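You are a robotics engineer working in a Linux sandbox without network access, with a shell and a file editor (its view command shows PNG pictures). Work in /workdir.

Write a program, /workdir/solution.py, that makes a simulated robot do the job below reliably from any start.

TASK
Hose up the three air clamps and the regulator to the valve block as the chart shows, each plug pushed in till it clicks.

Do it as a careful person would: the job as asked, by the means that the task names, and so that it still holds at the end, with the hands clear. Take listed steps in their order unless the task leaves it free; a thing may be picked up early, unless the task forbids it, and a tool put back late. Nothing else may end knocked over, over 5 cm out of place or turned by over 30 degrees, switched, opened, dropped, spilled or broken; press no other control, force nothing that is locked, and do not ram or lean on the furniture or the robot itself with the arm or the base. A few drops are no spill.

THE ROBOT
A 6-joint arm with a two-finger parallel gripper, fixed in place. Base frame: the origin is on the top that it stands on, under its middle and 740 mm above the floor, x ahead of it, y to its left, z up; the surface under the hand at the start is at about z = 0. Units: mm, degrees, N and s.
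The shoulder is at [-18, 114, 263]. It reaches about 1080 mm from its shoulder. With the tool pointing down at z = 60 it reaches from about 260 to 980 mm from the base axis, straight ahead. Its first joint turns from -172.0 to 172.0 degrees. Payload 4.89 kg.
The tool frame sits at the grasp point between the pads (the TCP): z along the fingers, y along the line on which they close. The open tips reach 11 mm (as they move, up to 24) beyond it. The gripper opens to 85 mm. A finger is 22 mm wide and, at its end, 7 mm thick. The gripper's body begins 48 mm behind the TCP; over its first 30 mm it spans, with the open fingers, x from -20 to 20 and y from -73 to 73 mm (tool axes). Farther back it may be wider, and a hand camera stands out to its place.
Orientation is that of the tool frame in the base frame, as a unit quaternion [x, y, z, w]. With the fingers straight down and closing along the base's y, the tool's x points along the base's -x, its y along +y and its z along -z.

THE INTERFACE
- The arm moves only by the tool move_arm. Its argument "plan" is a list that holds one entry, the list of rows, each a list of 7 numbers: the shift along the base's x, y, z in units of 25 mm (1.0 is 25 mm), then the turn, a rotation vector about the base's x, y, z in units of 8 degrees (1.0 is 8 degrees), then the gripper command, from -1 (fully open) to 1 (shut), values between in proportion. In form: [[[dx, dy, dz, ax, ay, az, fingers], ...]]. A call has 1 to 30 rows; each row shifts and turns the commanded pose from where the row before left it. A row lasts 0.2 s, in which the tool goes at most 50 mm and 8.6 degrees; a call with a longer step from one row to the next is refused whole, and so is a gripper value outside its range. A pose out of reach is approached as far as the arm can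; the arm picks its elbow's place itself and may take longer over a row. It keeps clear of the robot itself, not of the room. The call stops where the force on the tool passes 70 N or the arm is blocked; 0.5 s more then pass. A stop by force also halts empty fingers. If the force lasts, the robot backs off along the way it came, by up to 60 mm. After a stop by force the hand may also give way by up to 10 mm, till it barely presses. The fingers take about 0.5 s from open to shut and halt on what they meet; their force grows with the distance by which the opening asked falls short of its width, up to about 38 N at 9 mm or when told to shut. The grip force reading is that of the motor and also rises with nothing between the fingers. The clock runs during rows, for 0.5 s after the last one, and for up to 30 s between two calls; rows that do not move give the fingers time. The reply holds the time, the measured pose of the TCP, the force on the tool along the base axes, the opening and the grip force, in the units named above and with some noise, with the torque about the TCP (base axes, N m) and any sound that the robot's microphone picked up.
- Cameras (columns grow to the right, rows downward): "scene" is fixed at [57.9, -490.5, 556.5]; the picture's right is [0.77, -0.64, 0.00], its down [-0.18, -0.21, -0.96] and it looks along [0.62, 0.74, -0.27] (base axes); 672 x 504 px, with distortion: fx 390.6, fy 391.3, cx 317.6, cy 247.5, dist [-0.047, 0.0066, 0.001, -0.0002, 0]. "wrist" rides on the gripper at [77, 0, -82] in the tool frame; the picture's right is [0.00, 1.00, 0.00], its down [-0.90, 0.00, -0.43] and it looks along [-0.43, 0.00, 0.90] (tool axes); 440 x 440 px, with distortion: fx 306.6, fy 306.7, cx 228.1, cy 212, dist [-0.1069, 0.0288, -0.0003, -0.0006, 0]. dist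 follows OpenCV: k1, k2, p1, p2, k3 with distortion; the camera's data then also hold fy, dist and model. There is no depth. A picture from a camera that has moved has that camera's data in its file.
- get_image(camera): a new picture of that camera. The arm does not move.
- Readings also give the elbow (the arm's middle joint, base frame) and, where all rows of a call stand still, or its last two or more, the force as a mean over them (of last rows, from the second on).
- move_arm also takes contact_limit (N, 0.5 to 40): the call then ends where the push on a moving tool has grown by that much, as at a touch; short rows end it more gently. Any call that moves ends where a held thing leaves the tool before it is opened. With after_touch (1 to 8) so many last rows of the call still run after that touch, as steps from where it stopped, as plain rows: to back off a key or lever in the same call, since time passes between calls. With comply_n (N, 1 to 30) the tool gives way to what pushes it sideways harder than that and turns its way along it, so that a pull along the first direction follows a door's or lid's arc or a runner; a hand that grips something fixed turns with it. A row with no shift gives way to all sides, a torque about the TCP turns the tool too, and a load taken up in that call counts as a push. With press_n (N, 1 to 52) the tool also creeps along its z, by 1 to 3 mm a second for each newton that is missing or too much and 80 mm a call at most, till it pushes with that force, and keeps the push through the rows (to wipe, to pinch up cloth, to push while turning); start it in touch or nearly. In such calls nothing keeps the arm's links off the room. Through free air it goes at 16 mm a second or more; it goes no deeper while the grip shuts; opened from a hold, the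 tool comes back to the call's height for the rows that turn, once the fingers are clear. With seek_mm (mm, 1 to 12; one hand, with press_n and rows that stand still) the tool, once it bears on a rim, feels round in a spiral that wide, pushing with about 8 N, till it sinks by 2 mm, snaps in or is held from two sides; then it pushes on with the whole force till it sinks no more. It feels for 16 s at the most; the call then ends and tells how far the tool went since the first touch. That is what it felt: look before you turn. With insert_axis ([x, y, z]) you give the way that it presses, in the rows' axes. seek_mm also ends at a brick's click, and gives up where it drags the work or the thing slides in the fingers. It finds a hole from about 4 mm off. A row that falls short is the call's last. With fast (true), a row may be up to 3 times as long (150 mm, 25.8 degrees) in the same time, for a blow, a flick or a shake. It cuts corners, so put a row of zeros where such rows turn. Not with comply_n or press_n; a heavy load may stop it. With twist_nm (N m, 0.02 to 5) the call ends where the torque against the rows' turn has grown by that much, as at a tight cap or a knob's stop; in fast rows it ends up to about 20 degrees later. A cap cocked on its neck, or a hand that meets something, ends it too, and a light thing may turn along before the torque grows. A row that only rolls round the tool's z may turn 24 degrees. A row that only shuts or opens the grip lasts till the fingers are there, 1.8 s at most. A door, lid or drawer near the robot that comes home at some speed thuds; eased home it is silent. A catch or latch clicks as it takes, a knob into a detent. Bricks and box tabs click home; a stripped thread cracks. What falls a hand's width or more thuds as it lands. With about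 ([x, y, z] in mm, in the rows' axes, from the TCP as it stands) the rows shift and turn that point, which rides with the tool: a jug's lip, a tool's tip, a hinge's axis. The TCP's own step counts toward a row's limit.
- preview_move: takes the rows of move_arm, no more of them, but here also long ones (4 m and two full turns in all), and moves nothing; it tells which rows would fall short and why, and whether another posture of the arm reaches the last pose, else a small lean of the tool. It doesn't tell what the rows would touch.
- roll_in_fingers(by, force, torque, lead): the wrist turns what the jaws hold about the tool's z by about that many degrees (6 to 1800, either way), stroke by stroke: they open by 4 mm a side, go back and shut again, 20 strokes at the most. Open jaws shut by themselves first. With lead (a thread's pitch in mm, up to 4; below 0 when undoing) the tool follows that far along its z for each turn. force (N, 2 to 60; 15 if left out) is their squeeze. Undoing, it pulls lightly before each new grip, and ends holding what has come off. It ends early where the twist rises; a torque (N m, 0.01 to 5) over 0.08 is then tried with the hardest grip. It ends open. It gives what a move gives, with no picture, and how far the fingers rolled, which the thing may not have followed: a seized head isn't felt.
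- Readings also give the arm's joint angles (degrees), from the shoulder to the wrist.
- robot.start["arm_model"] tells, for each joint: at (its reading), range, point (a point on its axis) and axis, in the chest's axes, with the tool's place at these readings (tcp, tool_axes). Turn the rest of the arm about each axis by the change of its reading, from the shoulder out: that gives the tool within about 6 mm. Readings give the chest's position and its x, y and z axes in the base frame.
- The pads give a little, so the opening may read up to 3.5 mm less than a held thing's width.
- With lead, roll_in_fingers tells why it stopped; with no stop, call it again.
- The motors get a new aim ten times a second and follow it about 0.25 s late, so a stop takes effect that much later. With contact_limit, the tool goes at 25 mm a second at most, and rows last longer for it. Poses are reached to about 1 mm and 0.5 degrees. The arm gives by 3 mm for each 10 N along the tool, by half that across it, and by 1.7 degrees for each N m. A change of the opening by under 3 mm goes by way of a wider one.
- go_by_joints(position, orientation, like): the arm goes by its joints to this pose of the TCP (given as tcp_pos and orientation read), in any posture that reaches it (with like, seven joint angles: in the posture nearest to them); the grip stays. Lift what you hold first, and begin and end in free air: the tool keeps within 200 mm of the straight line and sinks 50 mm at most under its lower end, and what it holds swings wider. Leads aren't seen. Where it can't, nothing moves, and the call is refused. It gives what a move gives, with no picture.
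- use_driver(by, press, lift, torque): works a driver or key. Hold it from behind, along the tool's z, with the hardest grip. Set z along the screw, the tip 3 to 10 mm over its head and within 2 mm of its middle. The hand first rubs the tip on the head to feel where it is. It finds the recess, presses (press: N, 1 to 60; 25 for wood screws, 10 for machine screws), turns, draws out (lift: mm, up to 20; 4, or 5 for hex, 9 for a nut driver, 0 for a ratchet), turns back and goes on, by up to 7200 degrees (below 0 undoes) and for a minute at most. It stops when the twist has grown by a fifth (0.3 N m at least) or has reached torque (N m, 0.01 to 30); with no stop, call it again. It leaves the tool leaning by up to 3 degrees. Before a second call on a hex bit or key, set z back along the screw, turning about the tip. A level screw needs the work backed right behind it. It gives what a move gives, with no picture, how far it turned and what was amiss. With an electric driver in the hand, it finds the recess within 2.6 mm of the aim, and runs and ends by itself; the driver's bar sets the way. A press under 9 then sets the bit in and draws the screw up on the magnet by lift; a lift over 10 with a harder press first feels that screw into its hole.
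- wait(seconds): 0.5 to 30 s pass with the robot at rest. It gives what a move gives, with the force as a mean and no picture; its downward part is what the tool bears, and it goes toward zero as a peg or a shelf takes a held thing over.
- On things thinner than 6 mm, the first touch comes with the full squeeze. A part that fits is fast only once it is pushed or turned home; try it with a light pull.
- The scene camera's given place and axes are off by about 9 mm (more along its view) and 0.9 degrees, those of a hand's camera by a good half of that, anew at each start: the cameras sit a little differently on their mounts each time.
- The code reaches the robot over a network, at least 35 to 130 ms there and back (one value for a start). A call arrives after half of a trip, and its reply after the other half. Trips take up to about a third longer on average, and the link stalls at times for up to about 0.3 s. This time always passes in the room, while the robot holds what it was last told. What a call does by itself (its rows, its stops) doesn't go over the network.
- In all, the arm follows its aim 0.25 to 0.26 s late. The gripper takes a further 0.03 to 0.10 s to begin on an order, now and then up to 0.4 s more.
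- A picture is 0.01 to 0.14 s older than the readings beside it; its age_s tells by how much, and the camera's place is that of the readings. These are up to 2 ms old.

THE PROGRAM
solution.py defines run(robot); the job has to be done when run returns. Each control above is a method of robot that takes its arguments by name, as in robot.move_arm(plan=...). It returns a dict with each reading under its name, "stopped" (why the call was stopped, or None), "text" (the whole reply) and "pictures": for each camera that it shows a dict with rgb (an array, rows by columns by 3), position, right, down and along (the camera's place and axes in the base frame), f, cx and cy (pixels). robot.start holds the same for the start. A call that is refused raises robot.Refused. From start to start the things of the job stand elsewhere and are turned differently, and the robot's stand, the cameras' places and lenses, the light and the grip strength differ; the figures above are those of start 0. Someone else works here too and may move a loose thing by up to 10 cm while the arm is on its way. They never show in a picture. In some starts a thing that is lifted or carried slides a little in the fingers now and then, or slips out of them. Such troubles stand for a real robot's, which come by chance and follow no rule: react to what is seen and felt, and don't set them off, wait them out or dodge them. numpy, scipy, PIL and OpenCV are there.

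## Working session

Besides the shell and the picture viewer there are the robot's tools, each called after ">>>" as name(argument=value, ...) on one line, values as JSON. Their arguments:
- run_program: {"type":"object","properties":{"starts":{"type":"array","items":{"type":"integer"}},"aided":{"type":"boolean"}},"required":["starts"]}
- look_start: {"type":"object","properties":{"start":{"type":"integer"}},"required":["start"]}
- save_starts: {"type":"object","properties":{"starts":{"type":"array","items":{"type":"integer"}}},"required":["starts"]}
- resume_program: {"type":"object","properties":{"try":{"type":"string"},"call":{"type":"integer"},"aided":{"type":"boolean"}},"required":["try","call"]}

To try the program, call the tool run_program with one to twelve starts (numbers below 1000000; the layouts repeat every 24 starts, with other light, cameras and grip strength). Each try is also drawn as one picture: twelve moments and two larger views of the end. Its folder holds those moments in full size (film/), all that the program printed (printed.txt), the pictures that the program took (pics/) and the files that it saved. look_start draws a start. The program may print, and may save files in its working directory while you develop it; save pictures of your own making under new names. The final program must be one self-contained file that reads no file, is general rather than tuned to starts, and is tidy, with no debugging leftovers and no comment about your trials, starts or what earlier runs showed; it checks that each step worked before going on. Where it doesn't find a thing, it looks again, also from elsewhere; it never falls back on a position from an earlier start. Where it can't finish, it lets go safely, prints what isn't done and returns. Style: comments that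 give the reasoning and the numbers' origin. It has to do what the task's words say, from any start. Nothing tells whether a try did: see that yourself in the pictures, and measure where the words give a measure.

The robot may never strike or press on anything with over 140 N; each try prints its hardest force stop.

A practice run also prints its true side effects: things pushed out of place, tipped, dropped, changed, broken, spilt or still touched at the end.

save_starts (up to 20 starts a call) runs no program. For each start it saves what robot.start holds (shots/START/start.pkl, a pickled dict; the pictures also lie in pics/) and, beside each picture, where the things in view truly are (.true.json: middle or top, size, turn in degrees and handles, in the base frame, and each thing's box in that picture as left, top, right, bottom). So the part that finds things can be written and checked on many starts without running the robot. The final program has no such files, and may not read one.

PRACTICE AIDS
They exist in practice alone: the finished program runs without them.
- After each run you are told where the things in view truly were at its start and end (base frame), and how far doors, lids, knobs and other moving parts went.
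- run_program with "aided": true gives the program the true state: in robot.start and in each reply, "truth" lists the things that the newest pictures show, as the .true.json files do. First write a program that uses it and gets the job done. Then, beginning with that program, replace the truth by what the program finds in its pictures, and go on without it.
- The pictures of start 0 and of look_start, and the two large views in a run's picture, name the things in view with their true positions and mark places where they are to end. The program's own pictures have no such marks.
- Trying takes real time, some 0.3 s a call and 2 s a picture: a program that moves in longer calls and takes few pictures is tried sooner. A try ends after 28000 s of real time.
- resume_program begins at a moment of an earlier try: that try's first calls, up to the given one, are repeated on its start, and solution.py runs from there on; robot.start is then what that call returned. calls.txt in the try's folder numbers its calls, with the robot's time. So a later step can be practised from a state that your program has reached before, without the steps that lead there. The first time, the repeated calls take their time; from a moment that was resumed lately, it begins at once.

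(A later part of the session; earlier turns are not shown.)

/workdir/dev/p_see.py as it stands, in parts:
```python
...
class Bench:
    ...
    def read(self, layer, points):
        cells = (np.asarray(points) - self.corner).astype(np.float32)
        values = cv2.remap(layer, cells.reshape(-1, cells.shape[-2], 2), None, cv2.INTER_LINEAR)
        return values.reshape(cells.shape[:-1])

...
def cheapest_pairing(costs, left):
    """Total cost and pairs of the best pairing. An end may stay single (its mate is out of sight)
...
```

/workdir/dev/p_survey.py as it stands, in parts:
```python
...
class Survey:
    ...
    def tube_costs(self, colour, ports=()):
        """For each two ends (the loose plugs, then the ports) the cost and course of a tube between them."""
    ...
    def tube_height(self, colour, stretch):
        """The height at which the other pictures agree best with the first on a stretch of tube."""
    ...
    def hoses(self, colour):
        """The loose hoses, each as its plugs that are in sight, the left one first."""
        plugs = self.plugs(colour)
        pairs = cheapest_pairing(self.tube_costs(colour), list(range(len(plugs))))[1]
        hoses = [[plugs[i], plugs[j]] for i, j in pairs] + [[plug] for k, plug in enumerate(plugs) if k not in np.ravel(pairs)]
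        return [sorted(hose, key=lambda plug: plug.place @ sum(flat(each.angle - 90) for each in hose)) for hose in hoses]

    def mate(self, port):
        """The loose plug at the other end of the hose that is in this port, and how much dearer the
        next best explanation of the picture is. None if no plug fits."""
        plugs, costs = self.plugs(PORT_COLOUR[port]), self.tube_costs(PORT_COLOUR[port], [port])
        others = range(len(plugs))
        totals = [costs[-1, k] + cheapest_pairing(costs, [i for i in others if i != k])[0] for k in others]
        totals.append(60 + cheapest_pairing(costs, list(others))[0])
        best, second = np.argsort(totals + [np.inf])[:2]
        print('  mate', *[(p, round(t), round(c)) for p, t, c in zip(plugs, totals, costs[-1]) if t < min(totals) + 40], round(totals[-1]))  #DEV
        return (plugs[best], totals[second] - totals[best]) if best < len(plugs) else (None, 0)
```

```bash
cd /workdir/dev && cat t_tw.py t_lay.py resume.py x_go.py brief.py ev.py data.py && cat ../solution.py && ls .. && nproc && free -g
```

```text
from ev import *
tiles=[]
for s in (48,50,51,59,63,64,65,66,71):
    l=events(f'019_start{s}'); rail=l['rail']; shown=[]
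    for i,e in enumerate(l['ev']):
        if e[0]!='top' or len(e[2]) not in (0,4,6,8,10,12): continue
        if any(k==len(e[2]) for k in [x[0] for x in shown]) and s not in(71,48,65): continue
        if sum(k==len(e[2]) for k in [x[0] for x in shown])>2: continue
        shown.append((len(e[2]),)); sv=Survey(rail,e[1]); eye=rail.local(e[1][0].at)[0]
        for c in COLOURS:
            plugs=sv.plugs(c)
            if len(plugs)<2: continue
            costs,courses=sv.tube_costs(c)
            for a,b in cheapest_pairing(costs,list(range(len(plugs))))[1]:
                co=courses[a,b]; n=len(co); h=n//2
                A,B=co[:h-5],co[::-1][:h-5]
                d=np.linalg.norm(A[:,None]-B,axis=2); ia,ib=np.unravel_index(d.argmin(),d.shape)
                if d.min()>9: continue
                mid=co.mean(0)
                if any(x[1:] and x[1]==c and np.linalg.norm(x[2]-mid)<8 for x in shown): continue
                shown.append((-1,c,mid))
                hs=[[sv.tube_height(c,W[max(k+lo,0):max(k+hi,1)]) for lo,hi in ((-10,-3),(4,11))] for W,k in ((A,ia),(B,ib))]
                im=rect(e[1][0],rail,mid[0]-135,mid[0]+135-1e-6,mid[1]-125+1e-6,mid[1]+145,1.0,AXIS_HEIGHT).copy()
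                im=np.clip(im*(100/np.median(e[1][0].rgb))**0.7,0,255).astype(np.uint8)
                px=lambda q:np.round(np.c_[(np.array(q)[:,0]-mid[0]+135),(mid[1]+145-np.array(q)[:,1])]).astype(np.int32)
                for q in px(A[::3]): cv2.circle(im,tuple(q),1,(255,255,255),-1)
                for q in px(B[::3]): cv2.circle(im,tuple(q),1,(0,0,0),-1)
                cv2.putText(im,f'{s}:{i} W{hs[0][0]:.0f},{hs[0][1]:.0f} K{hs[1][0]:.0f},{hs[1][1]:.0f} d{d.min():.0f}@{ia*5}',(2,262),0,0.5,(255,255,255),1)
                tiles.append(im)
print(len(tiles)); grid(tiles[:28],7,'m1.png')
from data import *
ims=[]
for s in [24,26,27,28,35,36,38,39,40,41,42,43,45,46,47]:
    try: l=L(s)
    except Exception as e: print(s,'none'); continue
    if not ims: print(l.keys())
    rail=l['rail']; vs=l.get('survey') or l.get('top') or l.get('views')
    out=None
    for v in vs:
        im=rect(v,rail,-270,520,-370,10,1.25); c=rail.local(v.at)[0]
        us=np.arange(-270,520,1.25)
        if out is None: out=im.copy(); d=abs(us-c)
        else:
            m=abs(us-c)<d; out[:,m]=im[:,m]; d=np.minimum(d,abs(us-c))
    out=np.clip(out*(100/np.median(out))**0.7,0,255).astype(np.uint8)
    cv2.putText(out,f'L{s%24}',(5,295),0,0.7,(255,255,255),2); ims.append(out)
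grid(ims,3,'m1.png')
"""Dev only: build a Job in the middle of an earlier try."""
import pickle, glob, types
from p_job import *
import p_job
class Counting:
    def __init__(self, robot, n=0):
        self._r, self.n = robot, n
        self.start, self.Refused = dict(robot.start), robot.Refused
    def __getattr__(self, name):
        f = getattr(self._r, name)
        def call(**k):
            self.n += 1; p_job.LOG['calls'] = self.n
            return f(**k)
        return call
def job_at(robot, run, plugged=None, call=None, opening=None):
    l = pickle.load(open(glob.glob(f'/workdir/runs/{run}*/log.pkl')[0], 'rb'))
    base = l.get('start') or pickle.load(open(sorted(glob.glob('/workdir/shots/*/start.pkl'))[0], 'rb'))
    for k in ('arm_model', 'chest position'): robot.start[k] = base[k]
    job = Job.__new__(Job)
    job.arm = Arm(robot); job.arm.mount = l['mount']; job.rail = l['rail']
    if opening is not None: job.arm.grip = 1 - 2 * opening / 85
    job.spans = [(0,3),(1,6),(2,7),(4,10),(5,11),(8,12),(9,13)]
    job.floor = 1.0; job.spoilt = []
    if call is not None:
        st = [s for s in l['states'] if s[0] <= call][-1]; plugged = st[1]; job.floor = st[2]
    job.plugged = set(plugged)
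    p_job.LOG.update(rail=job.rail, mount=job.arm.mount, start=dict(base, pictures=None))
    return job
from resume import *
def run(robot):
    run_, call, *rest = open('/workdir/dev/resume.txt').read().split()
    robot.n = 0
    job = job_at(robot, run_, plugged=eval(rest[0]) if rest else None, call=None if rest else int(call))
    p_job.run(robot, job)
import sys,re,glob
# compact view: drop the steps that went through at the first go
for run in sys.argv[1:]:
    run,_,rng=run.partition(':'); lo,hi=(map(int,rng.split('-')) if rng else (0,999))
    t=open(glob.glob(f'/workdir/runs/{run}*/out.txt')[0]).read()
    t=re.sub(r'STOP None True.*\n','',t)
    blocks=re.split(r'\n(?=#)',t); print('==',run); 
    for b in blocks[1:]:
        k=int(re.match(r'#(\d+)',b).group(1))
        if not lo<=k<=hi: continue
        ok=re.search(r'  ([A-Z0-9 ]+) r-?\d+ seen.*?\| \[[^\]]*\] True$',b) and b.count('|  ')+b.count('| [')==1 and '!' not in b and 'LOST' not in b and 'STOP' not in b
        if ok and not rng: print(b.split()[0],re.search(r'  ([A-Z0-9 ]+) r-?\d+ seen',b).group(1),re.search(r'pick (\S+)',b).group(1).split('|')[0]+')',end='; '); continue
        b=re.sub(r'\|[01]\.\d\d\)',lambda m:')' if float(m.group(0)[1:5])>0.85 else m.group(0),b); b=b.replace(' e[0. 0.]','').replace(' y0 r0','').replace(' y0 r0.0','').replace('survey ','s')
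        b=re.sub(r'STOP (.{0,70}).*',r'STOP \1',b)
        print('\n'+re.sub(r'\s+',' ',b)[:420],end='; ')
    print()
from data import *
from p_job import *
def events(run):
    return pickle.load(open(glob.glob(f'/workdir/runs/{run}*/log.pkl')[0],'rb'))
if __name__=='__main__':
    ims=[]; A=sys.argv[1:]
    while A:
        run,kinds,lo,hi=A[:4]; A=A[4:]
        l=events(run); kinds=kinds.split(','); n=len(l['ev']); lo=int(lo); hi=int(hi)
        if lo<0: lo+=n; hi+=n
        for i,e in enumerate(l['ev']):
            if lo<=i<hi and (e[0] in kinds or kinds==['all']):
                v=e[1][0] if isinstance(e[1],list) else e[1]
                im=v.rgb.copy(); im=np.clip(im*(100/np.median(im))**0.7,0,255).astype(np.uint8)
                if e[0]=='top': im=cv2.resize(im[20:330,65:375],(380,380),interpolation=cv2.INTER_CUBIC)
                else: im=cv2.resize(im,(380,380),interpolation=cv2.INTER_AREA)
                cv2.putText(im,f'{run[-2:]}:{i} {e[0]}',(5,372),0,0.55,(255,255,255),1); ims.append(im)
        print(run,' '.join(f"{i}{e[0][:2]}" for i,e in enumerate(l['ev']) if lo<=i<hi))
    grid(ims[:20],min(5,len(ims)) if len(ims)>8 or len(ims)==5 else min(4,len(ims)),'/workdir/dev/m1.png')
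import sys,pickle,glob; sys.path.insert(0,'/workdir/dev')
from p_see import *
from PIL import Image
np.set_printoptions(precision=1,suppress=True,linewidth=200)
def L(s): return pickle.load(open(glob.glob(f'/workdir/runs/01[23]_start{s}/log.pkl')[0],'rb'))
def rect(view,rail,u0=-340,u1=560,n0=-420,n1=20,res=1.0,z=5,img=None):
    us,ns=np.arange(u0,u1,res),np.arange(n1,n0,-res)
    return view.sample(view.rgb if img is None else img,rail.at(us[None,:],ns[:,None],z))
def grid(ims,cols,path):
    h,w=ims[0].shape[:2]; rows=-(-len(ims)//cols); out=np.zeros((rows*h,cols*w,3),np.uint8)
    for i,im in enumerate(ims): out[i//cols*h:i//cols*h+im.shape[0],i%cols*w:i%cols*w+im.shape[1]]=im
    Image.fromarray(out).save(path)
def bench_image(b,scale=1.5,paths=(),plugs=(),tint=False):
    h,w=b.any.shape; rail=b.rail
    us=np.arange(b.corner[0],b.corner[0]+w,1/scale); ns=np.arange(b.corner[1]+h,b.corner[1],-1/scale)
    if tint:
        t=b.tint; im=(np.dstack([t['red']+t['yellow'],t['yellow'],t['blue']]).clip(0,1)*255).astype(np.uint8)[::-1]; im=cv2.resize(im,(len(us),len(ns)))
    else: im=b.view.sample(b.view.rgb,rail.at(us[None,:],ns[:,None],AXIS_HEIGHT)).copy()
    px=lambda p:np.round(np.c_[(np.atleast_2d(p)[:,0]-us[0])*scale,(ns[0]-np.atleast_2d(p)[:,1])*scale]).astype(np.int32)
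    for p in paths: cv2.polylines(im,[px(p)],False,(255,255,255),1)
    for p in plugs: cv2.polylines(im,[px([p.at(14,-8.5),p.at(14,0),p.at(29),p.at(14,0),p.at(14,8.5),p.at(-14,8.5),p.at(-14,-8.5)])],True,(0,255,0),1)
    return im
import sys, io, traceback, contextlib, importlib; sys.path.insert(0,'/workdir/dev')
import p_job, resume
def run(robot):
    name=open('/workdir/dev/current.txt').read().strip()
    with open('out.txt','w',buffering=1) as f, contextlib.redirect_stdout(f):
        try: importlib.import_module(name).run(resume.Counting(robot))
        except Exception: traceback.print_exc(file=f)
        p_job.save()
    print(open('out.txt').read().splitlines()[-1])
dev
pics
runs
shots
solution.py
start0
2
               total        used        free      shared  buff/cache   available
Mem:               3           0           3           0           0           3
Swap:              0           0           0
```

```bash
cd /workdir/dev && python3 t_lay.py
```

```text
dict_keys(['cal', 'rail', 'mount', 'survey', 'chart'])
```

View /workdir/dev/m1.png

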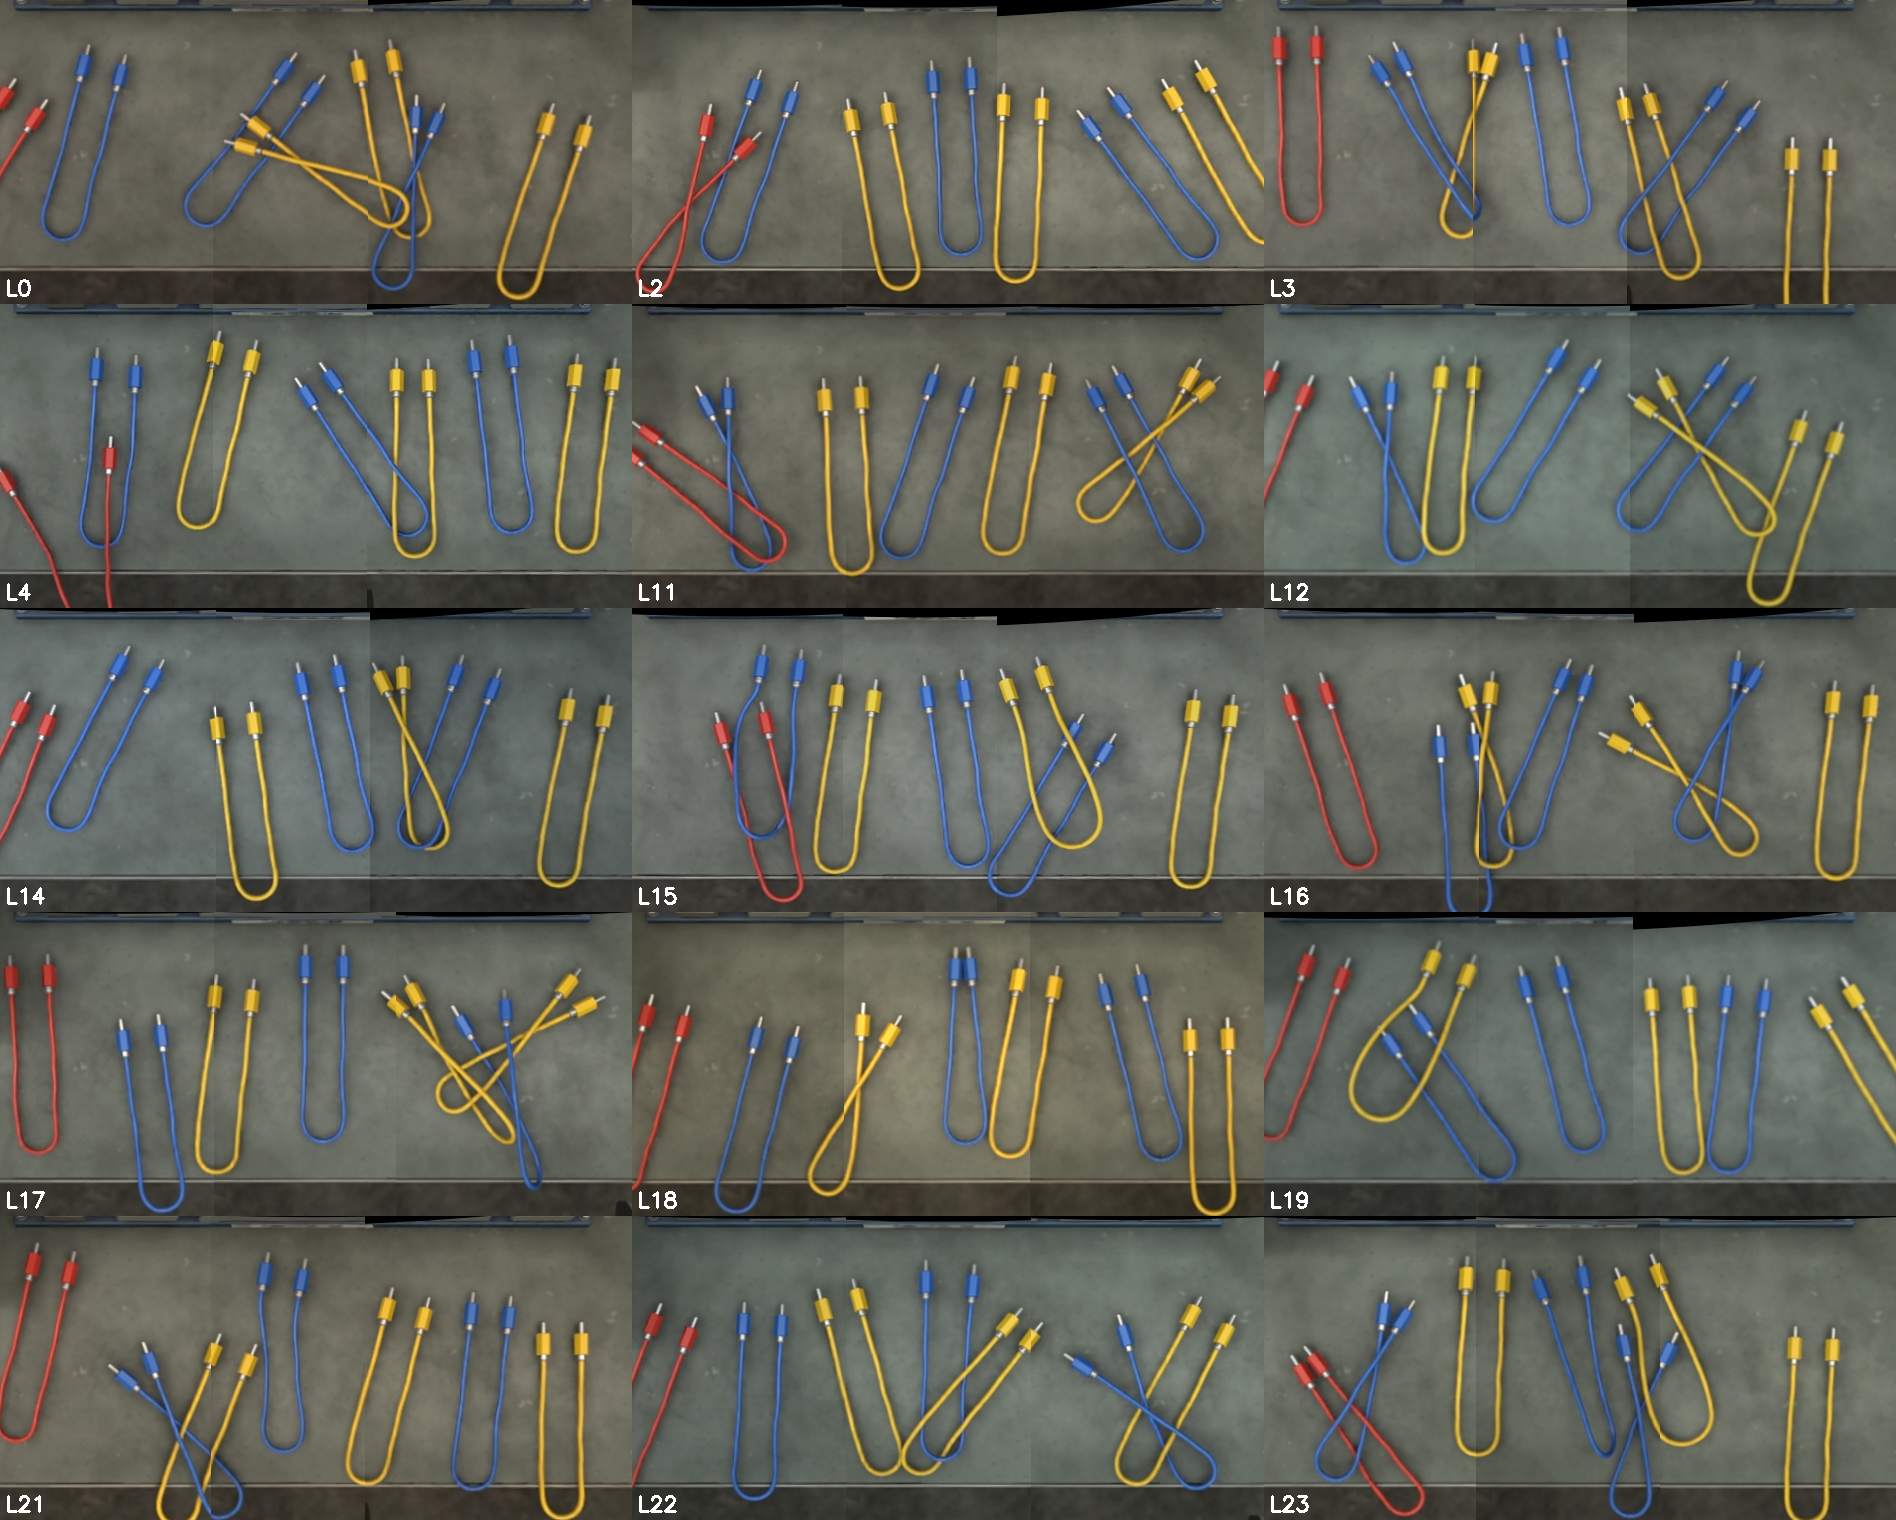

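```bash
cd /workdir/dev && python3 - <<'E'
import re
s=open('p_survey.py').read()
s=s.replace("cheapest_pairing(self.tube_costs(colour), list","cheapest_pairing(self.tube_costs(colour)[0], list")
s=s.replace("self.tube_costs(PORT_COLOUR[port], [port])\n","self.tube_costs(PORT_COLOUR[port], [port])[0]\n")
open('p_survey.py','w').write(s)
s=open('t_tw.py').read()
s=s.replace("hs=[[sv.tube_height(c,W[max(k+lo,0):max(k+hi,1)]) for lo,hi in ((-10,-3),(4,11))] for W,k in ((A,ia),(B,ib))]",
"hs=[[sv.tube_height(c,W[max(k+lo,0):max(k+hi,1)]) for lo,hi in ((-10,-3),(4,11))] for W,k in ((co,ia),(co[::-1],ib))]")
open('t_tw.py','w').write(s)
E
time python3 t_tw.py
```

```text
23
real	1m54.992s
user	1m55.653s
sys	0m3.825s
```

View /workdir/dev/m1.png

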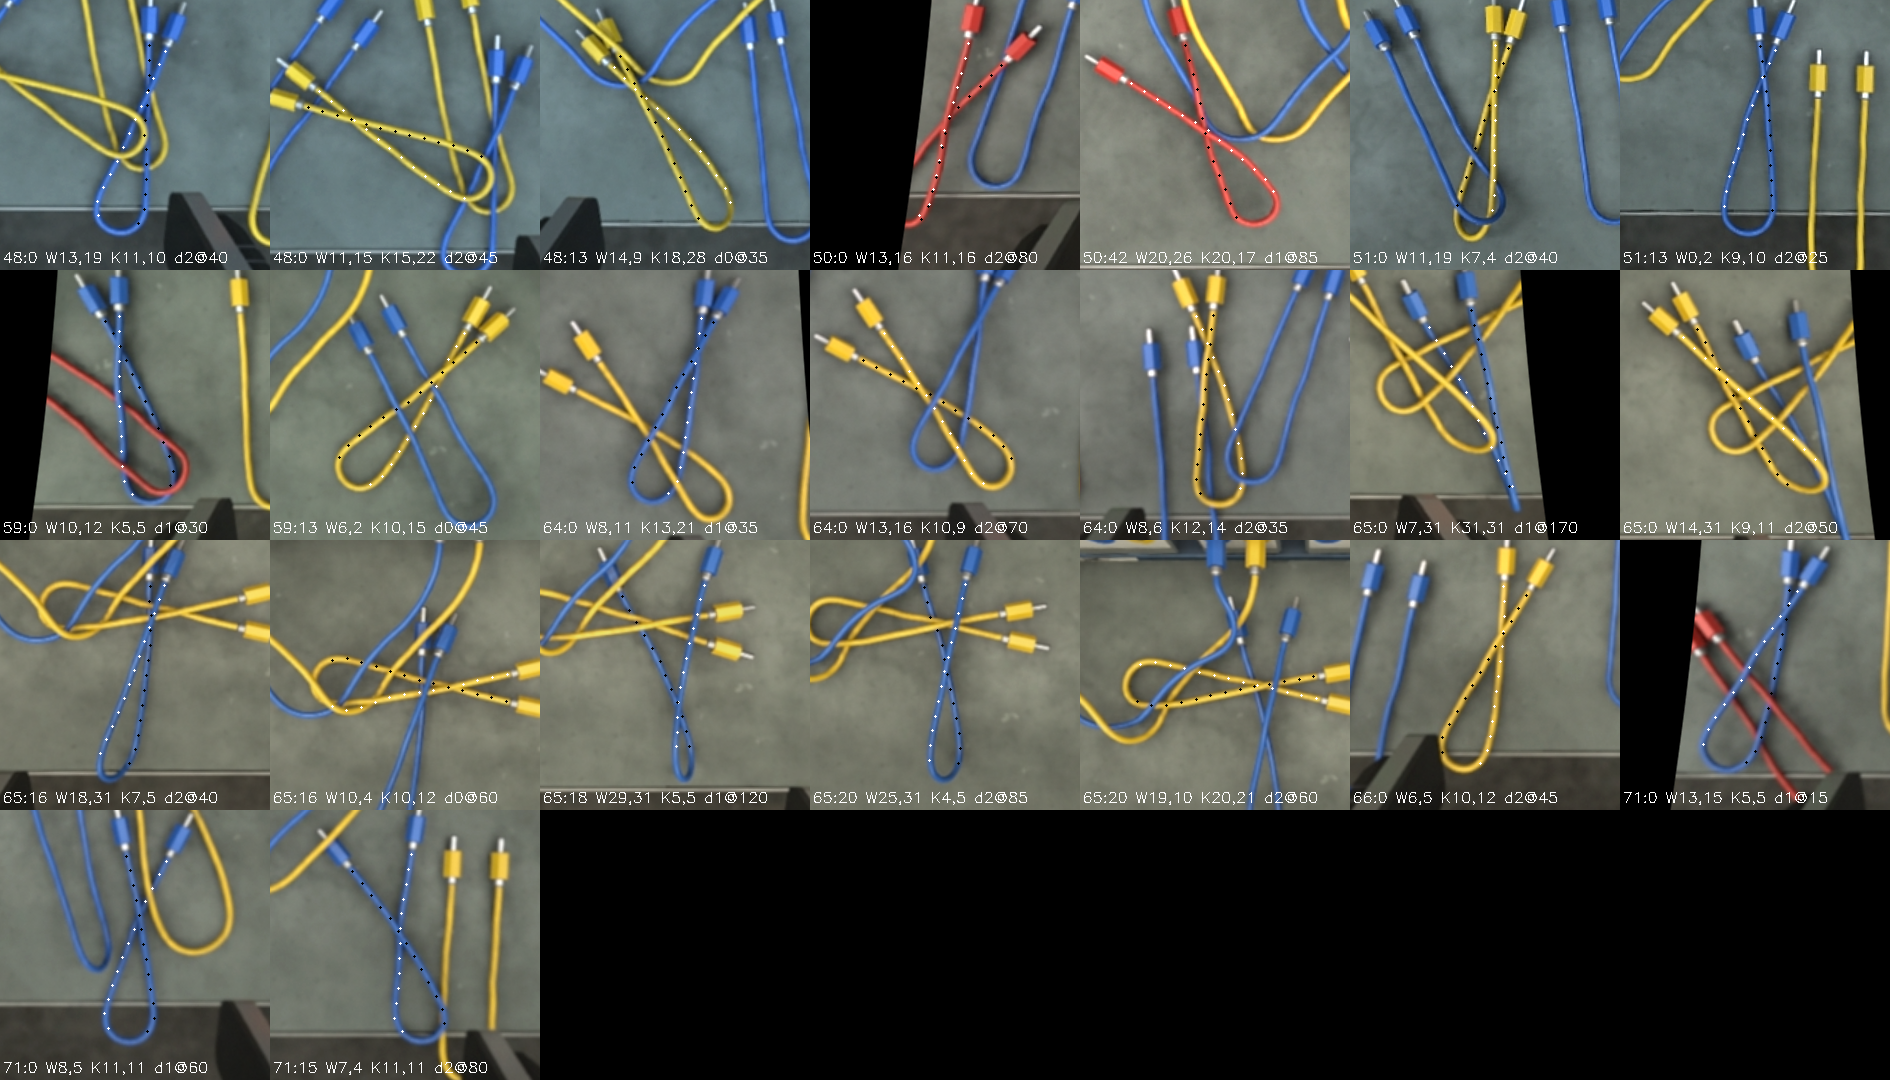

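```bash
cd /workdir/dev && python3 ev.py 019_start48 top 0 30 019_start65 top 0 24 && python3 brief.py 019_start48:0-40 019_start65:0-30
```

```text
019_start48 0to 1ho 2ha 3to 4to 5ho 6ha 7to 8ho 9ha 10to 11ho 12ha 13to 14ho 15to 16ho 17st 18to 19ho 20ha 21to 22ho 23ha 24to 25ho 26ha 27st 28to 29ho
019_start65 0to 1ho 2ha 3to 4to 5ho 6ha 7to 8ho 9mi 10to 11ho 12ha 13to 14ho 15ha 16to 17ho 18to 19ho 20to 21ho 22mi 23to
== 019_start48

#0 c22 t29 s117 hoses [[b(250,-136,0), b(275,-143,-20)], [b(-165,-73,-14), b(-120,-85,-14)], [b(84,-79,-36), b(120,-106,-37)]] pick b(84,-79,-37) [body a-6 l45 o30 c0.0] h1.1 f1 w17.2 1A r0 seen [ 0. -1.] 0 s0.96 f0.1 | [ 0.4 15. 0.4] True; 
#3 c54 t80 s146 mate (b(137,-108,-46), 37, 10) 107; 
#4 c60 t88 s218 hoses [[y(34,-173,73), y(47,-156,51)], [y(413,-144,-18), y(459,-159,-18)], [y(178,-80,10), y(223,-67,10)]] pick y(222,-67,13) [body a-6 l45 o30 c0.0] h1.4 f1 w18.0 ORANGE OPEN r0 seen [-1.5 -1. ] 0 s0.99 f0.3 | [-0.5 15.7 0.4] True; 
#7 c92 t140 s146 mate (b(138,-108,-47), 61, 11) 130 pick b(138,-107,-46) [body a-6 l45 o30 c0.0] h0.9 f2 w15.6 ORANGE CLOSE r0 seen [-1. 0.8] -2 s0.97 f0.6 | [-0.6 16.9 -0.7] True; 
#10 c125 t194 s211 mate (y(178,-56,38), 46, 7) 119 pick y(178,-58,38) [body a-6 l45 o30 c0.0] h0.9 f1 w17.0 1B r0 seen [-1.8 -1. ] 2 s0.98 f0.3 | [ 0.1 17.2 0.9] True; 
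#13 c156 t245 s320 hoses [[b(280,-131,6), b(309,-126,11)]] pick b(310,-125,13) [body a-8 l35 o28 c5.7] h0.2 f1 w16.9 move lay [ 358. -101.] 4 0.7 ; 
#15 c180 t282 s250 hoses [[b(276,-120,16), b(361,-105,2)]] wedge 6.6 f4 wedge 0.1 f2 pick b(275,-120,17) [body! a-6 l45 o23 e[-6. -6.] c7.1] h1.5 f1 w17.3 carry stopped stopped in row 22: the force on the tool changed by as much as was asked; the commanded pose now lies on the row's line, as far along as the tool got [202. -67. 68.] lay [ 315. -104.] 6 1.1 ; 
#18 c213 t341 s390 hoses [[b(316,-105,2), b(352,-102,4)]] pick b(316,-105,0) [body a-6 l45 o30 e[ 0. -4.] c1.2] h0.0 f1 w17.4 3A r0 seen [0.5 2. ] 0 s0.97 f0.5 | [ 0.4 18. -0.2] True; 
#21 c248 t396 s290 mate (b(343,-86,-50), 9, 9) 80 pick b(340,-87,-50) [body a-6 l45 o30 c0.0] h0.5 f1 w17.2 WHITE CLOSE r-10 seen [-0.5 -1. ] 0 s0.97 f0.2 | [ 0.2 16.8 0.4] True; 
#24 c281 t449 s421 hoses [[y(121,-152,49), y(135,-138,29|0.80)], [y(412,-144,-18), y(458,-160,-18)]] pick y(412,-146,-17) [body a-5 l45 y-10 r0 o35 e[-2. -4.] c1.9] h1.1 f1 w17.5 3B r0 seen [-3. -1.] 2 s1.00 f0.2 | [-1.9 1.7 0.8] False | [ 0.1 17.8 2. ] True; 
#28 c324 t520 s326 mate (y(401,-140,-68), 16, 12) 84 pick y(398,-141,-70) [body a-6 l45 o30 c0.0] h-0.2 f1 w17.0 WHITE OPEN r-20 seen [-0.5 2. ] 0 s0.96 f0.5 | [ 0.2 18. 1.6] True; 
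#31 c357 t578 s16 hoses [[y(126,-148,35|0.82)]]; 
#32 c363 t586 s-54 hoses [[y(135,-140,34|0.82)]]; 
#33 c369 t593 s86 hoses [[y(121,-152,50|0.84), y(135,-139,32|0.83)]] pick y(120,-152,50) [body a4 l0 y30 r0 o42 e[-1. -8.] c16.8] h8.7 f3 w0.0 MISS move; 
#36 c393 t629 s16 hoses [[y(132,-143,32), y(148,-132,16|0.79)]] pick y(148,-131,9) [body a4 l0 y-10 r0 o35 e[-0. -4.] c11.0] h0.8 f0 w17.6 move lay [ 188. -115.] 3 0.6 ; 
#38 c419 t669 s-54 hoses [[y(149,-123,9), y(180,-122,-14)]] pick y(180,-122,-14) [body a-6 l45 o24 c1.8] h0.3 f1 w17.7 2B r0 seen [ 0.5 -1. ] 0 s0.98 f0.4 | [ 0.1 16. 0.3] True; 
== 019_start65

#0 c22 t31 s117 hoses [[b(-116,-152,8), b(-69,-145,8)], [b(312,-134,28), b(363,-113,10)], [b(112,-59,0), b(158,-60,0)]] pick b(112,-60,0) [body a-6 l45 o30 c0.0] h1.0 f1 w17.3 1A r0 seen [-1.5 2. ] 0 s0.94 f0.9 | [ 0.6 18.2 0. ] True; 
#3 c54 t81 s146 mate (b(154,-52,-32), 50, 6) 124; 
#4 c60 t90 s218 hoses [[y(439,-82,-37), y(462,-108,-64)], [y(227,-108,47), y(249,-94,28)], [y(-2,-96,-5), y(45,-102,-7)]] wedge 2.8 f1 wedge 0.2 f3 pick y(226,-109,46) [body! a-6 l45 o23 c5.6] h1.3 f1 w17.0 1B r0 seen [-0.5 2. ] 0 s0.98 f0.7 | [ 0.6 12.4 1.9] False home True; 
#7 c97 t158 s182 mate (y(164,-30,0), 19, 6) 93 wedge 7.5 f6 wedge 7.3 f4 pick y(164,-31,0) [body! a-6 l45 o23 c8.9] h7.5 f1 w11.6 MISS move; 
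#10 c121 t199 s122 mate (y(159,-30,-2), 19, 7) (y(342,-139,-65), 52, 19) (y(352,-162,-84), 51, 20) 92 wedge 8.0 f7 wedge 0.3 f5 pick y(159,-31,-2) [body! a-6 l45 o23 c11.4] h1.4 f1 w17.2 ORANGE OPEN r0 seen [-1.5 -1.5] -4 s0.99 f0.8 | [ 0.1 16.2 0.4] True; 
#13 c156 t261 s146 mate (b(128,-30,-20), 35, 7) 108 pick b(127,-31,-20) [body a-5 l45 y20 r0 o39 c2.8] h0.5 f2 w14.8 ORANGE CLOSE r0 seen [-1.5 2.8] -1 s0.97 f0.4 | [ 0.1 18. 0. ] True; 
#16 c189 t316 s320 hoses [[b(264,-112,-4|0.83), b(288,-113,-20)]] wedge 4.5 f3 wedge 0.4 f3 pick b(286,-114,-22) [body! a8 l45 o23 e[10. -8.] c12.6] h1.4 f1 w17.2 move lay [358. -98.] -7 0.8 ; 
#18 c218 t364 s250 hoses [[b(253,-108,26), b(354,-96,-18)]] pick b(252,-109,27) [body a8 l45 o28 e[-4. -2.] c7.3] h1.2 f7 w17.4 move lay [300. -61.] 9 4.6 stopped [292. -60. 20.] STOP stopped in row 3: the force on the tool passed its limit at 96 N (the ; 
#20 c244 t404 s390 hoses [[b(297,-68,12), b(350,-65,-12)]] pick b(297,-68,14) [body a-5 l45 y-10 r0 o35 e[-12. -5.] c2.3] h2.1 f6 w27.3 MISS move; 
#23 c268 t440 s320 hoses [[b(306,-56,5), b(351,-57,-14)]] pick b(305,-57,5) [body a-5 l45 y10 r0 o35 e[-20. -18.] c5.0] h18.3 f4 w0.1 MISS move; 
#26 c287 t467 s250 hoses [[b(306,-56,8), b(351,-57,-16)]] wedge 15.5 f7 wedge 14.3 f7 pick b(305,-58,12) [body! a-6 l45 o23 e[-21. -17.] c6.6] h16.8 f6 w23.4 MISS move; 
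#29 c314 t508 s390 hoses [[b(306,-56,9), b(351,-57,-15)]] pick b(307,-57,8) [body a-5 l45 y10 r0 o35 e[-27. -8.] c9.1] h19.1 f5 w0.0 MISS move GAVE UP stuck at (8, 12); 
```

View /workdir/dev/m1.png

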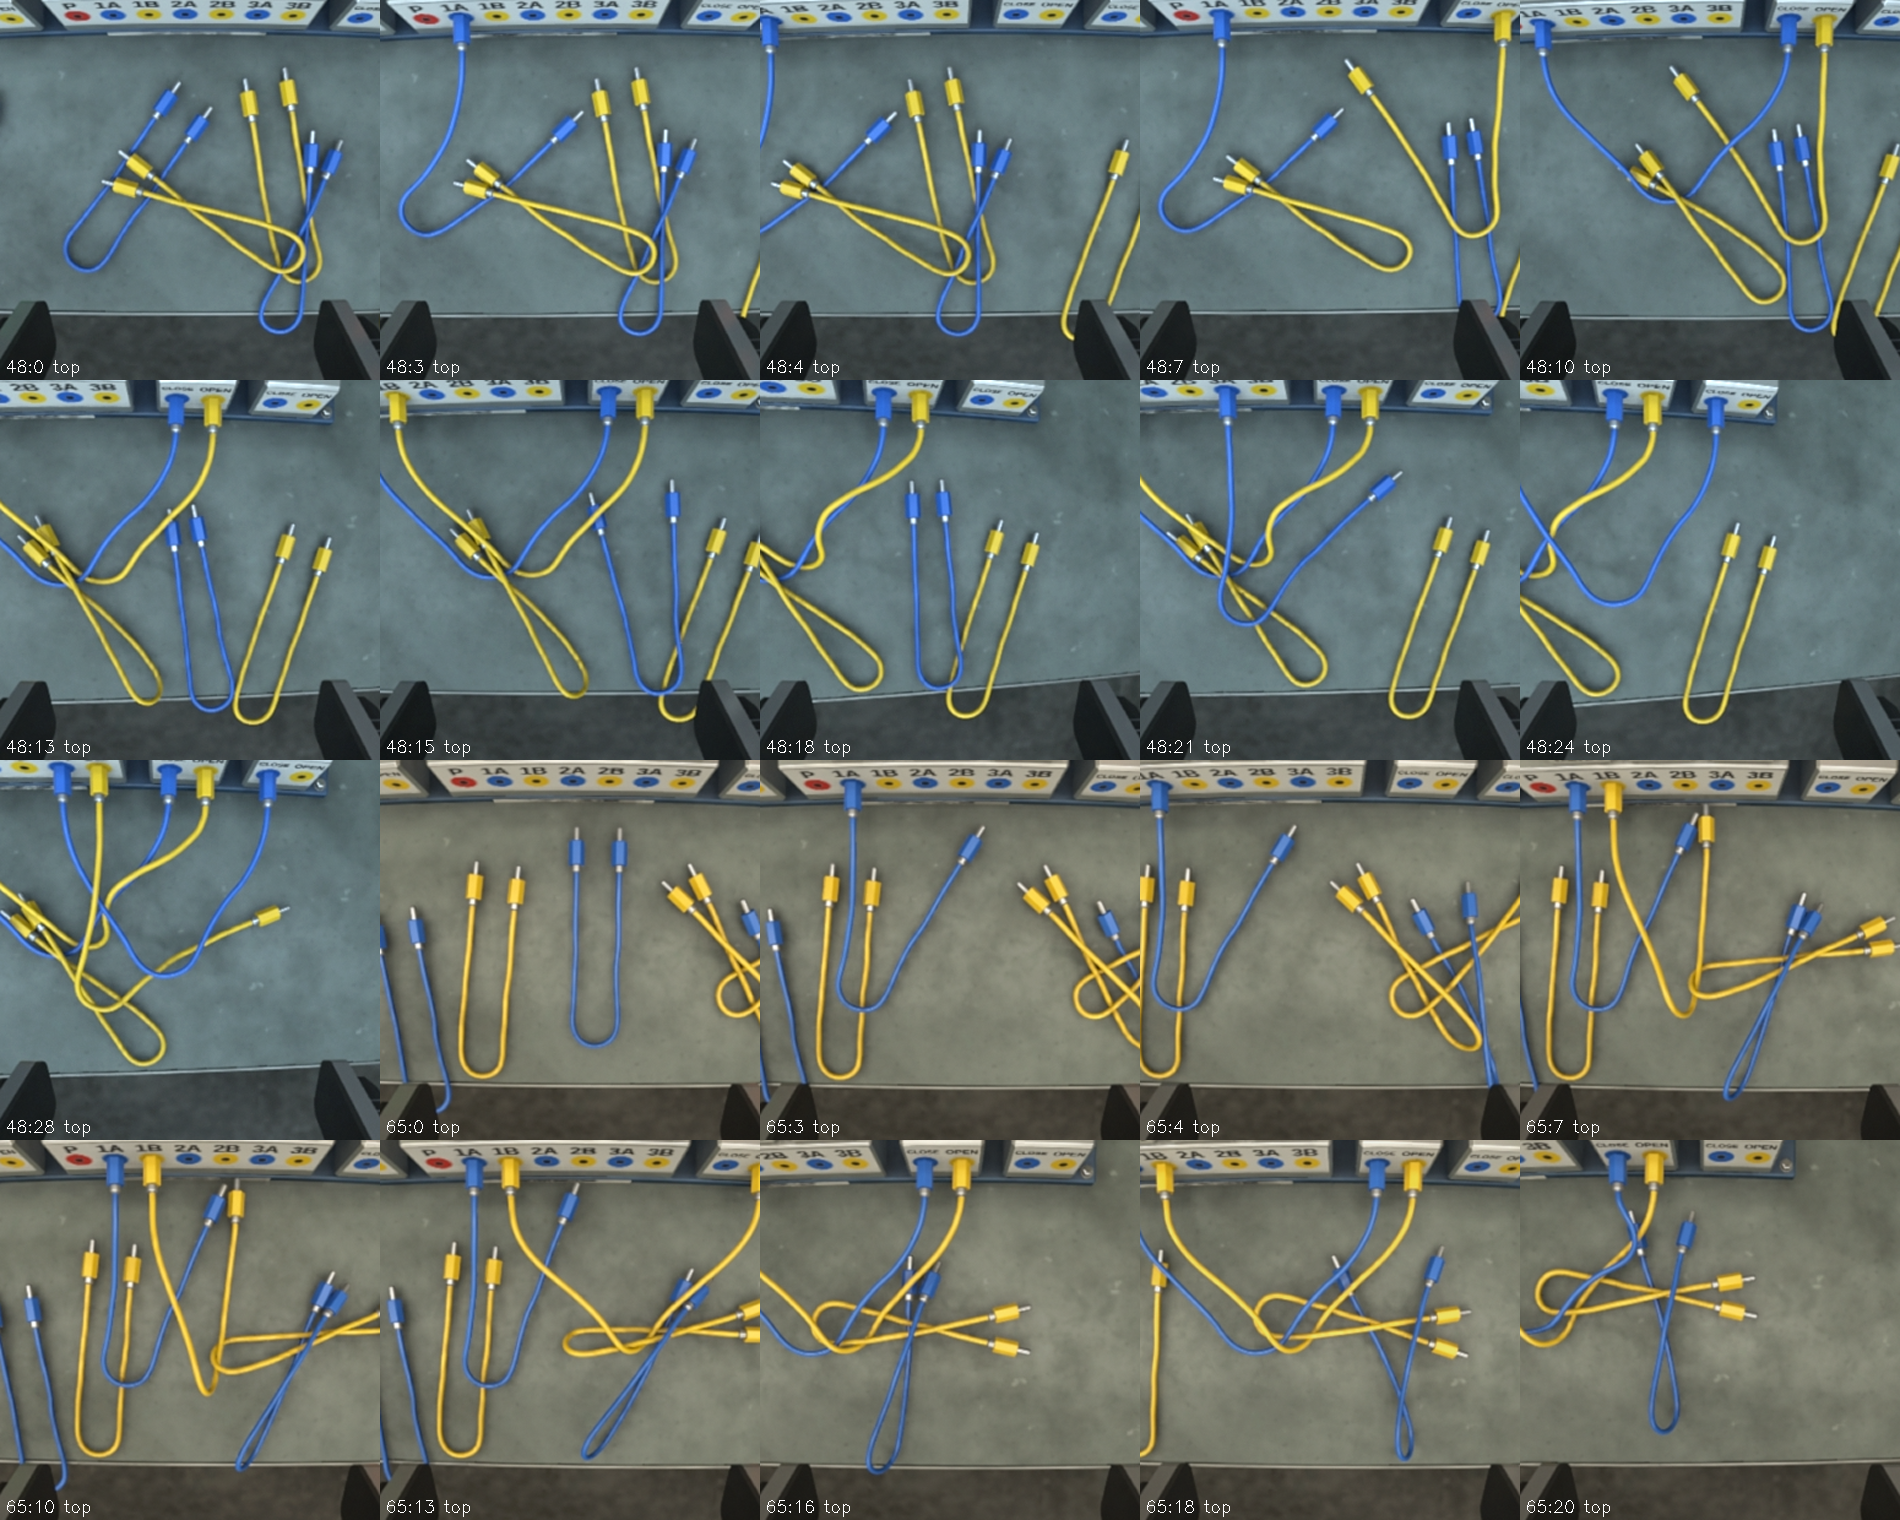

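```bash
cd /workdir/runs && grep -h -E "LOST|gap[0-9]|BAD|stopped|left the|slip" 019*/out.txt | cut -c1-220 | sed 's/the force on the tool changed by as much as was asked; the commanded pose now lies on the row.s line, as far along as the tool got/CONTACT/' | head -50; grep -h RESULT 019*/out.txt; ls 019_start50; du -sh /workdir/runs; df -h /workdir | tail -1
```

```text
  carry stopped stopped in row 22: CONTACT [202. -67.  68.]
#25 c272 t433 survey 326 gap12=-2.5
#39 c429 t685 survey -2 gap6=-2.5
#42 c462 t739 survey -187 gap4=-2.5
#47 c520 t826 survey -110 gap6=-2.5
#49 c542 t863 survey -50 gap6=-2.5
#52 c584 t941 survey 300 gap12=-2.5
#10 c125 t193 survey 211 gap10=-2.5 gap11=-2.5
#13 c166 t268 survey 320 gap10=-2.5 gap11=-2.5
#15 c194 t313 survey 250 gap4=-2.5 gap10=-2.5
#18 c227 t364 survey 290 gap4=-2.5 gap10=-2.5 gap11=-2.5
#32 c379 t641 survey 34 gap8=-2.5
#38 c448 t762 survey -2 gap2=-2.5
#41 c467 t788 survey 58 gap2=-2.5
#44 c486 t813 survey -62 gap6=-2.5
#47 c505 t839 survey -2 gap7=-2.5 gap9=-2.5
#56 c562 t922 survey 300 gap6=-2.5 gap10=-2.5 gap11=-2.5 gap13=-2.5
#57 c568 t931 survey -20 gap6=-2.5
#3 c54 t78 survey 146 gap4=-2.5
#4 c60 t86 survey 218 gap4=-2.5
#13 c157 t240 survey 320 gap10=-2.5
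#16 c191 t291 survey 290 gap10=-2.5
#19 c225 t343 survey 421 gap10=-2.5
#35 c408 t655 survey -2 gap6=-2.5 gap7=-2.5 gap8=-2.5
#38 c443 t708 survey -187 gap1=-2.5 gap4=-2.5
#41 c476 t761 survey -110 gap1=-2.5 gap6=-2.5
#45 c514 t821 survey -20 gap0=-2.5 gap6=-2.5
#4 c60 t90 survey 218 gap4=-2.5
#7 c92 t143 survey 182 gap4=-2.5
#10 c125 t200 survey 146 gap4=-2.5 gap11=-2.5
#14 c173 t303 survey 86 gap4=-2.5 gap11=-2.5
STOP stopped in row 3: the held thing left the tool; the commanded pose is now the measured one True [ 635.3 -165.3   51.8] [ 635. -166.   93.] [-45.9, 40.1, 0.0, 109.3, 133.0, 47.5, 66.2]
  carry stopped stopped in row 3: the held thing left the tool; the commanded pose is now the measured one [197. -48.  27.]
#17 c195 t334 survey 206 gap4=-3.0 gap11=-2.5
#24 c269 t462 survey 290 gap4=-2.5
#35 c384 t654 survey 16 gap4=-2.5 gap8=-2.5 gap9=-2.5
#39 c423 t716 survey 34 gap7=-2.5 gap8=-2.5
#42 c456 t770 survey -86 gap2=-2.5 gap4=-2.5 gap7=-2.5
#46 c496 t836 survey -2 gap4=-2.5 gap7=-2.5 gap8=-3.0 gap9=-2.5
#50 c536 t900 survey -187 gap1=-2.5 gap4=-2.5 gap5=-2.5
#53 c569 t955 survey -110 gap1=-2.5 gap3=-2.5 gap4=-2.5 gap5=-2.5 gap7=-2.5
#56 c602 t1009 survey 300 gap8=-2.5 gap10=-2.5 gap11=-2.5 gap13=-2.5
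#57 c608 t1018 survey -20 gap0=-2.5 gap1=-2.5 gap4=-2.5 gap7=-2.5 gap8=-2.5 gap9=-2.5
#3 c54 t80 survey 146 gap4=-2.5
#4 c60 t88 survey 218 gap4=-2.5
#10 c124 t189 survey 146 gap4=-2.5
#13 c156 t240 survey 320 gap10=-2.5 gap11=-2.5
#16 c189 t292 survey 290 gap10=-2.5 gap11=-2.5
#19 c222 t346 survey 421 gap10=-2.5 gap12=-2.5
#25 c277 t429 survey 266 gap4=-2.5
RESULT 9 858.7 []
RESULT 14 949.6 []
RESULT 11 930.9 []
RESULT 14 820.7 []
RESULT 14 1018.3 []
RESULT 14 835.7 []
RESULT 11 854.2 []
RESULT 11 1110.5 []
RESULT 14 845.1 []
RESULT 4 543.6 []
RESULT 14 988.0 []
RESULT 11 981.5 []
calls.txt
film
film.png
log.pkl
out.txt
pics
printed.txt
solution.py
2.3G	/workdir/runs
/dev/vda        252G  3.8G   78G   5% /
```

```bash
cd /workdir/runs && cat 019*/out.txt | grep -E " seen " | sed -E 's/.*f[0-9.]+ \|//' | awk '{ if ($0 ~ /home/) k="home"; else if (gsub(/\|/,"|")>0) k="seek"; else k="first"; c[k]++ } END {for (k in c) print k, c[k]}'; cat 019*/out.txt | grep -E " seen " | grep -E "home|False" | cut -c1-170 | head -60
```

```text
seek 14
first 111
home 17
  3B r0 seen [-3. -1.] 2 s1.00 f0.2 | [-1.9  1.7  0.8] False | [ 0.1 17.8  2. ] True
  ORANGE OPEN r0 seen [-4.5  0. ] 0 s0.97 f0.5 | [-2.3  2.3  1.3] False | [ 0.8 19.6  1.4] True
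  3A r0 seen [-1.5  0. ] 0 s0.95 f0.3 | [-0.8  3.7  1.7] False | [ 0.8 19.7  1.9] True
  3B r0 seen [-2.2 -1.5] 4 s1.00 f0.3 | [-1.  -1.   0.7] False | [ 0.8 16.2  0.8] True
  REGULATOR OUT r0 seen [ 0.  -4.8] 2 s0.98 f0.7 | [ 1.2 13.   0.8] False home True
  1B r0 seen [ 3.5 -1. ] 0 s0.99 f0.3 | [ 0.7 17.3  0.1] False home True
  WHITE CLOSE r-10 seen [-0.8  0.5] -4 s0.97 f0.4 | [-1.5  3.   3.5] False | [-0.4 20.1  2.5] True
  3B r0 seen [-0.5  8. ] 0 s0.96 f0.3 | [0.2 1.4 1.1] False | [ 0.3 18.4  2.6] True
  2B r0 seen [ 0.2 -2. ] -2 s0.95 f0.3 | [-0.3 16.1 -1.1] False home True
  GREEN OPEN r0 seen [-0.2  2.2] 2 s0.95 f0.5 | [-0.3 13.3 -0.3] False home True
  2A r0 seen [2.2 1.2] -2 s0.83 f0.8 | [ 0.3 17.5  0.1] False home True
  3B r0 seen [0.5 3. ] 0 s0.96 f0.3 | [-0.4  0.7  0.9] False | [-1.7 14.2  7.7] False home True
  ORANGE CLOSE r0 seen [1.8 0.2] -4 s0.96 f0.3 | [0.6 3.6 0.7] False | [-3.4  8.1 -3. ] False home False
  ORANGE CLOSE r0 seen [-0.2  0.5] -3 s0.98 f0.3 | [-1.5  1.8  2.1] False | [-0.9 18.7 -0.3] True
  WHITE CLOSE r0 seen [ 2.  -1.8] -2 s0.96 f0.4 | [1.1 1.3 0.9] False | [-1.2 17.1  1.2] True
  3B r0 seen [3. 4.] 0 s0.96 f0.2 | [2.5 3.9 0.7] False | [-0.4 21.9  1.9] True
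  2B r0 seen [ 1.5 -3. ] 0 s1.00 f0.3 | [ 1.7 -1.1  0.6] False | [-0.8 15.4  1.4] True
  2A r0 seen [ 2.5 -0.5] -4 s0.96 f0.2 | [2.7 3.1 1.5] False | [-0.6 18.6  1.2] True
  GREEN CLOSE r0 seen [4. 1.] 2 s0.98 f0.4 | [1.5 1.2 0.6] False | [-0.2 17.6  0.8] True
  3A r0 seen [ 1.5 -1. ] 0 s0.98 f0.5 | [-0.1 12.   1.5] False home True
  2A r0 seen [3.  1.2] -3 s0.95 f0.5 | [2.2 4.1 1.1] False | [-0.3 20.   1.6] True
  WHITE OPEN r-20 seen [ 2.8 -0.5] -4 s0.97 f0.5 | [-1.2 12.1  3.2] False home True
  GREEN OPEN r0 seen [-0.5  0. ] 0 s0.95 f0.7 | [ 0.1 13.3  1.2] False home True
  1B r0 seen [-0.5  1. ] 1 s0.95 f0.2 | [ 0.1 14.8 -0.8] False home True
  3A r0 seen [-0.5  4. ] 0 s0.92 f0.6 | [-0.1 15.7  0.2] False home True
  3B r0 seen [-2.  1.] 0 s0.95 f0.5 | [-1.2  2.8  1.3] False | [-0.3 22.   2.6] True
  1B r0 seen [-0.5  2. ] 0 s0.98 f0.7 | [ 0.6 12.4  1.9] False home True
  GREEN OPEN r0 seen [-1.  5.] 0 s0.93 f0.8 | [ 0.5 16.6 -0.1] False home True
  1A r0 seen [-1.5 -1. ] 0 s0.98 f0.4 | [ 0.2 10.7  2. ] False home True
  3A r0 seen [ 3. -2.] -2 s0.87 f4.7 | [ 2.5 -1.9  1. ] False | [ 3.1 10.5  2.3] False home True
  WHITE CLOSE r0 seen [0.5 1. ] 0 s0.94 f0.4 | [1.7 1.7 1.4] False | [-0.3 17.   3.8] False home True
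```

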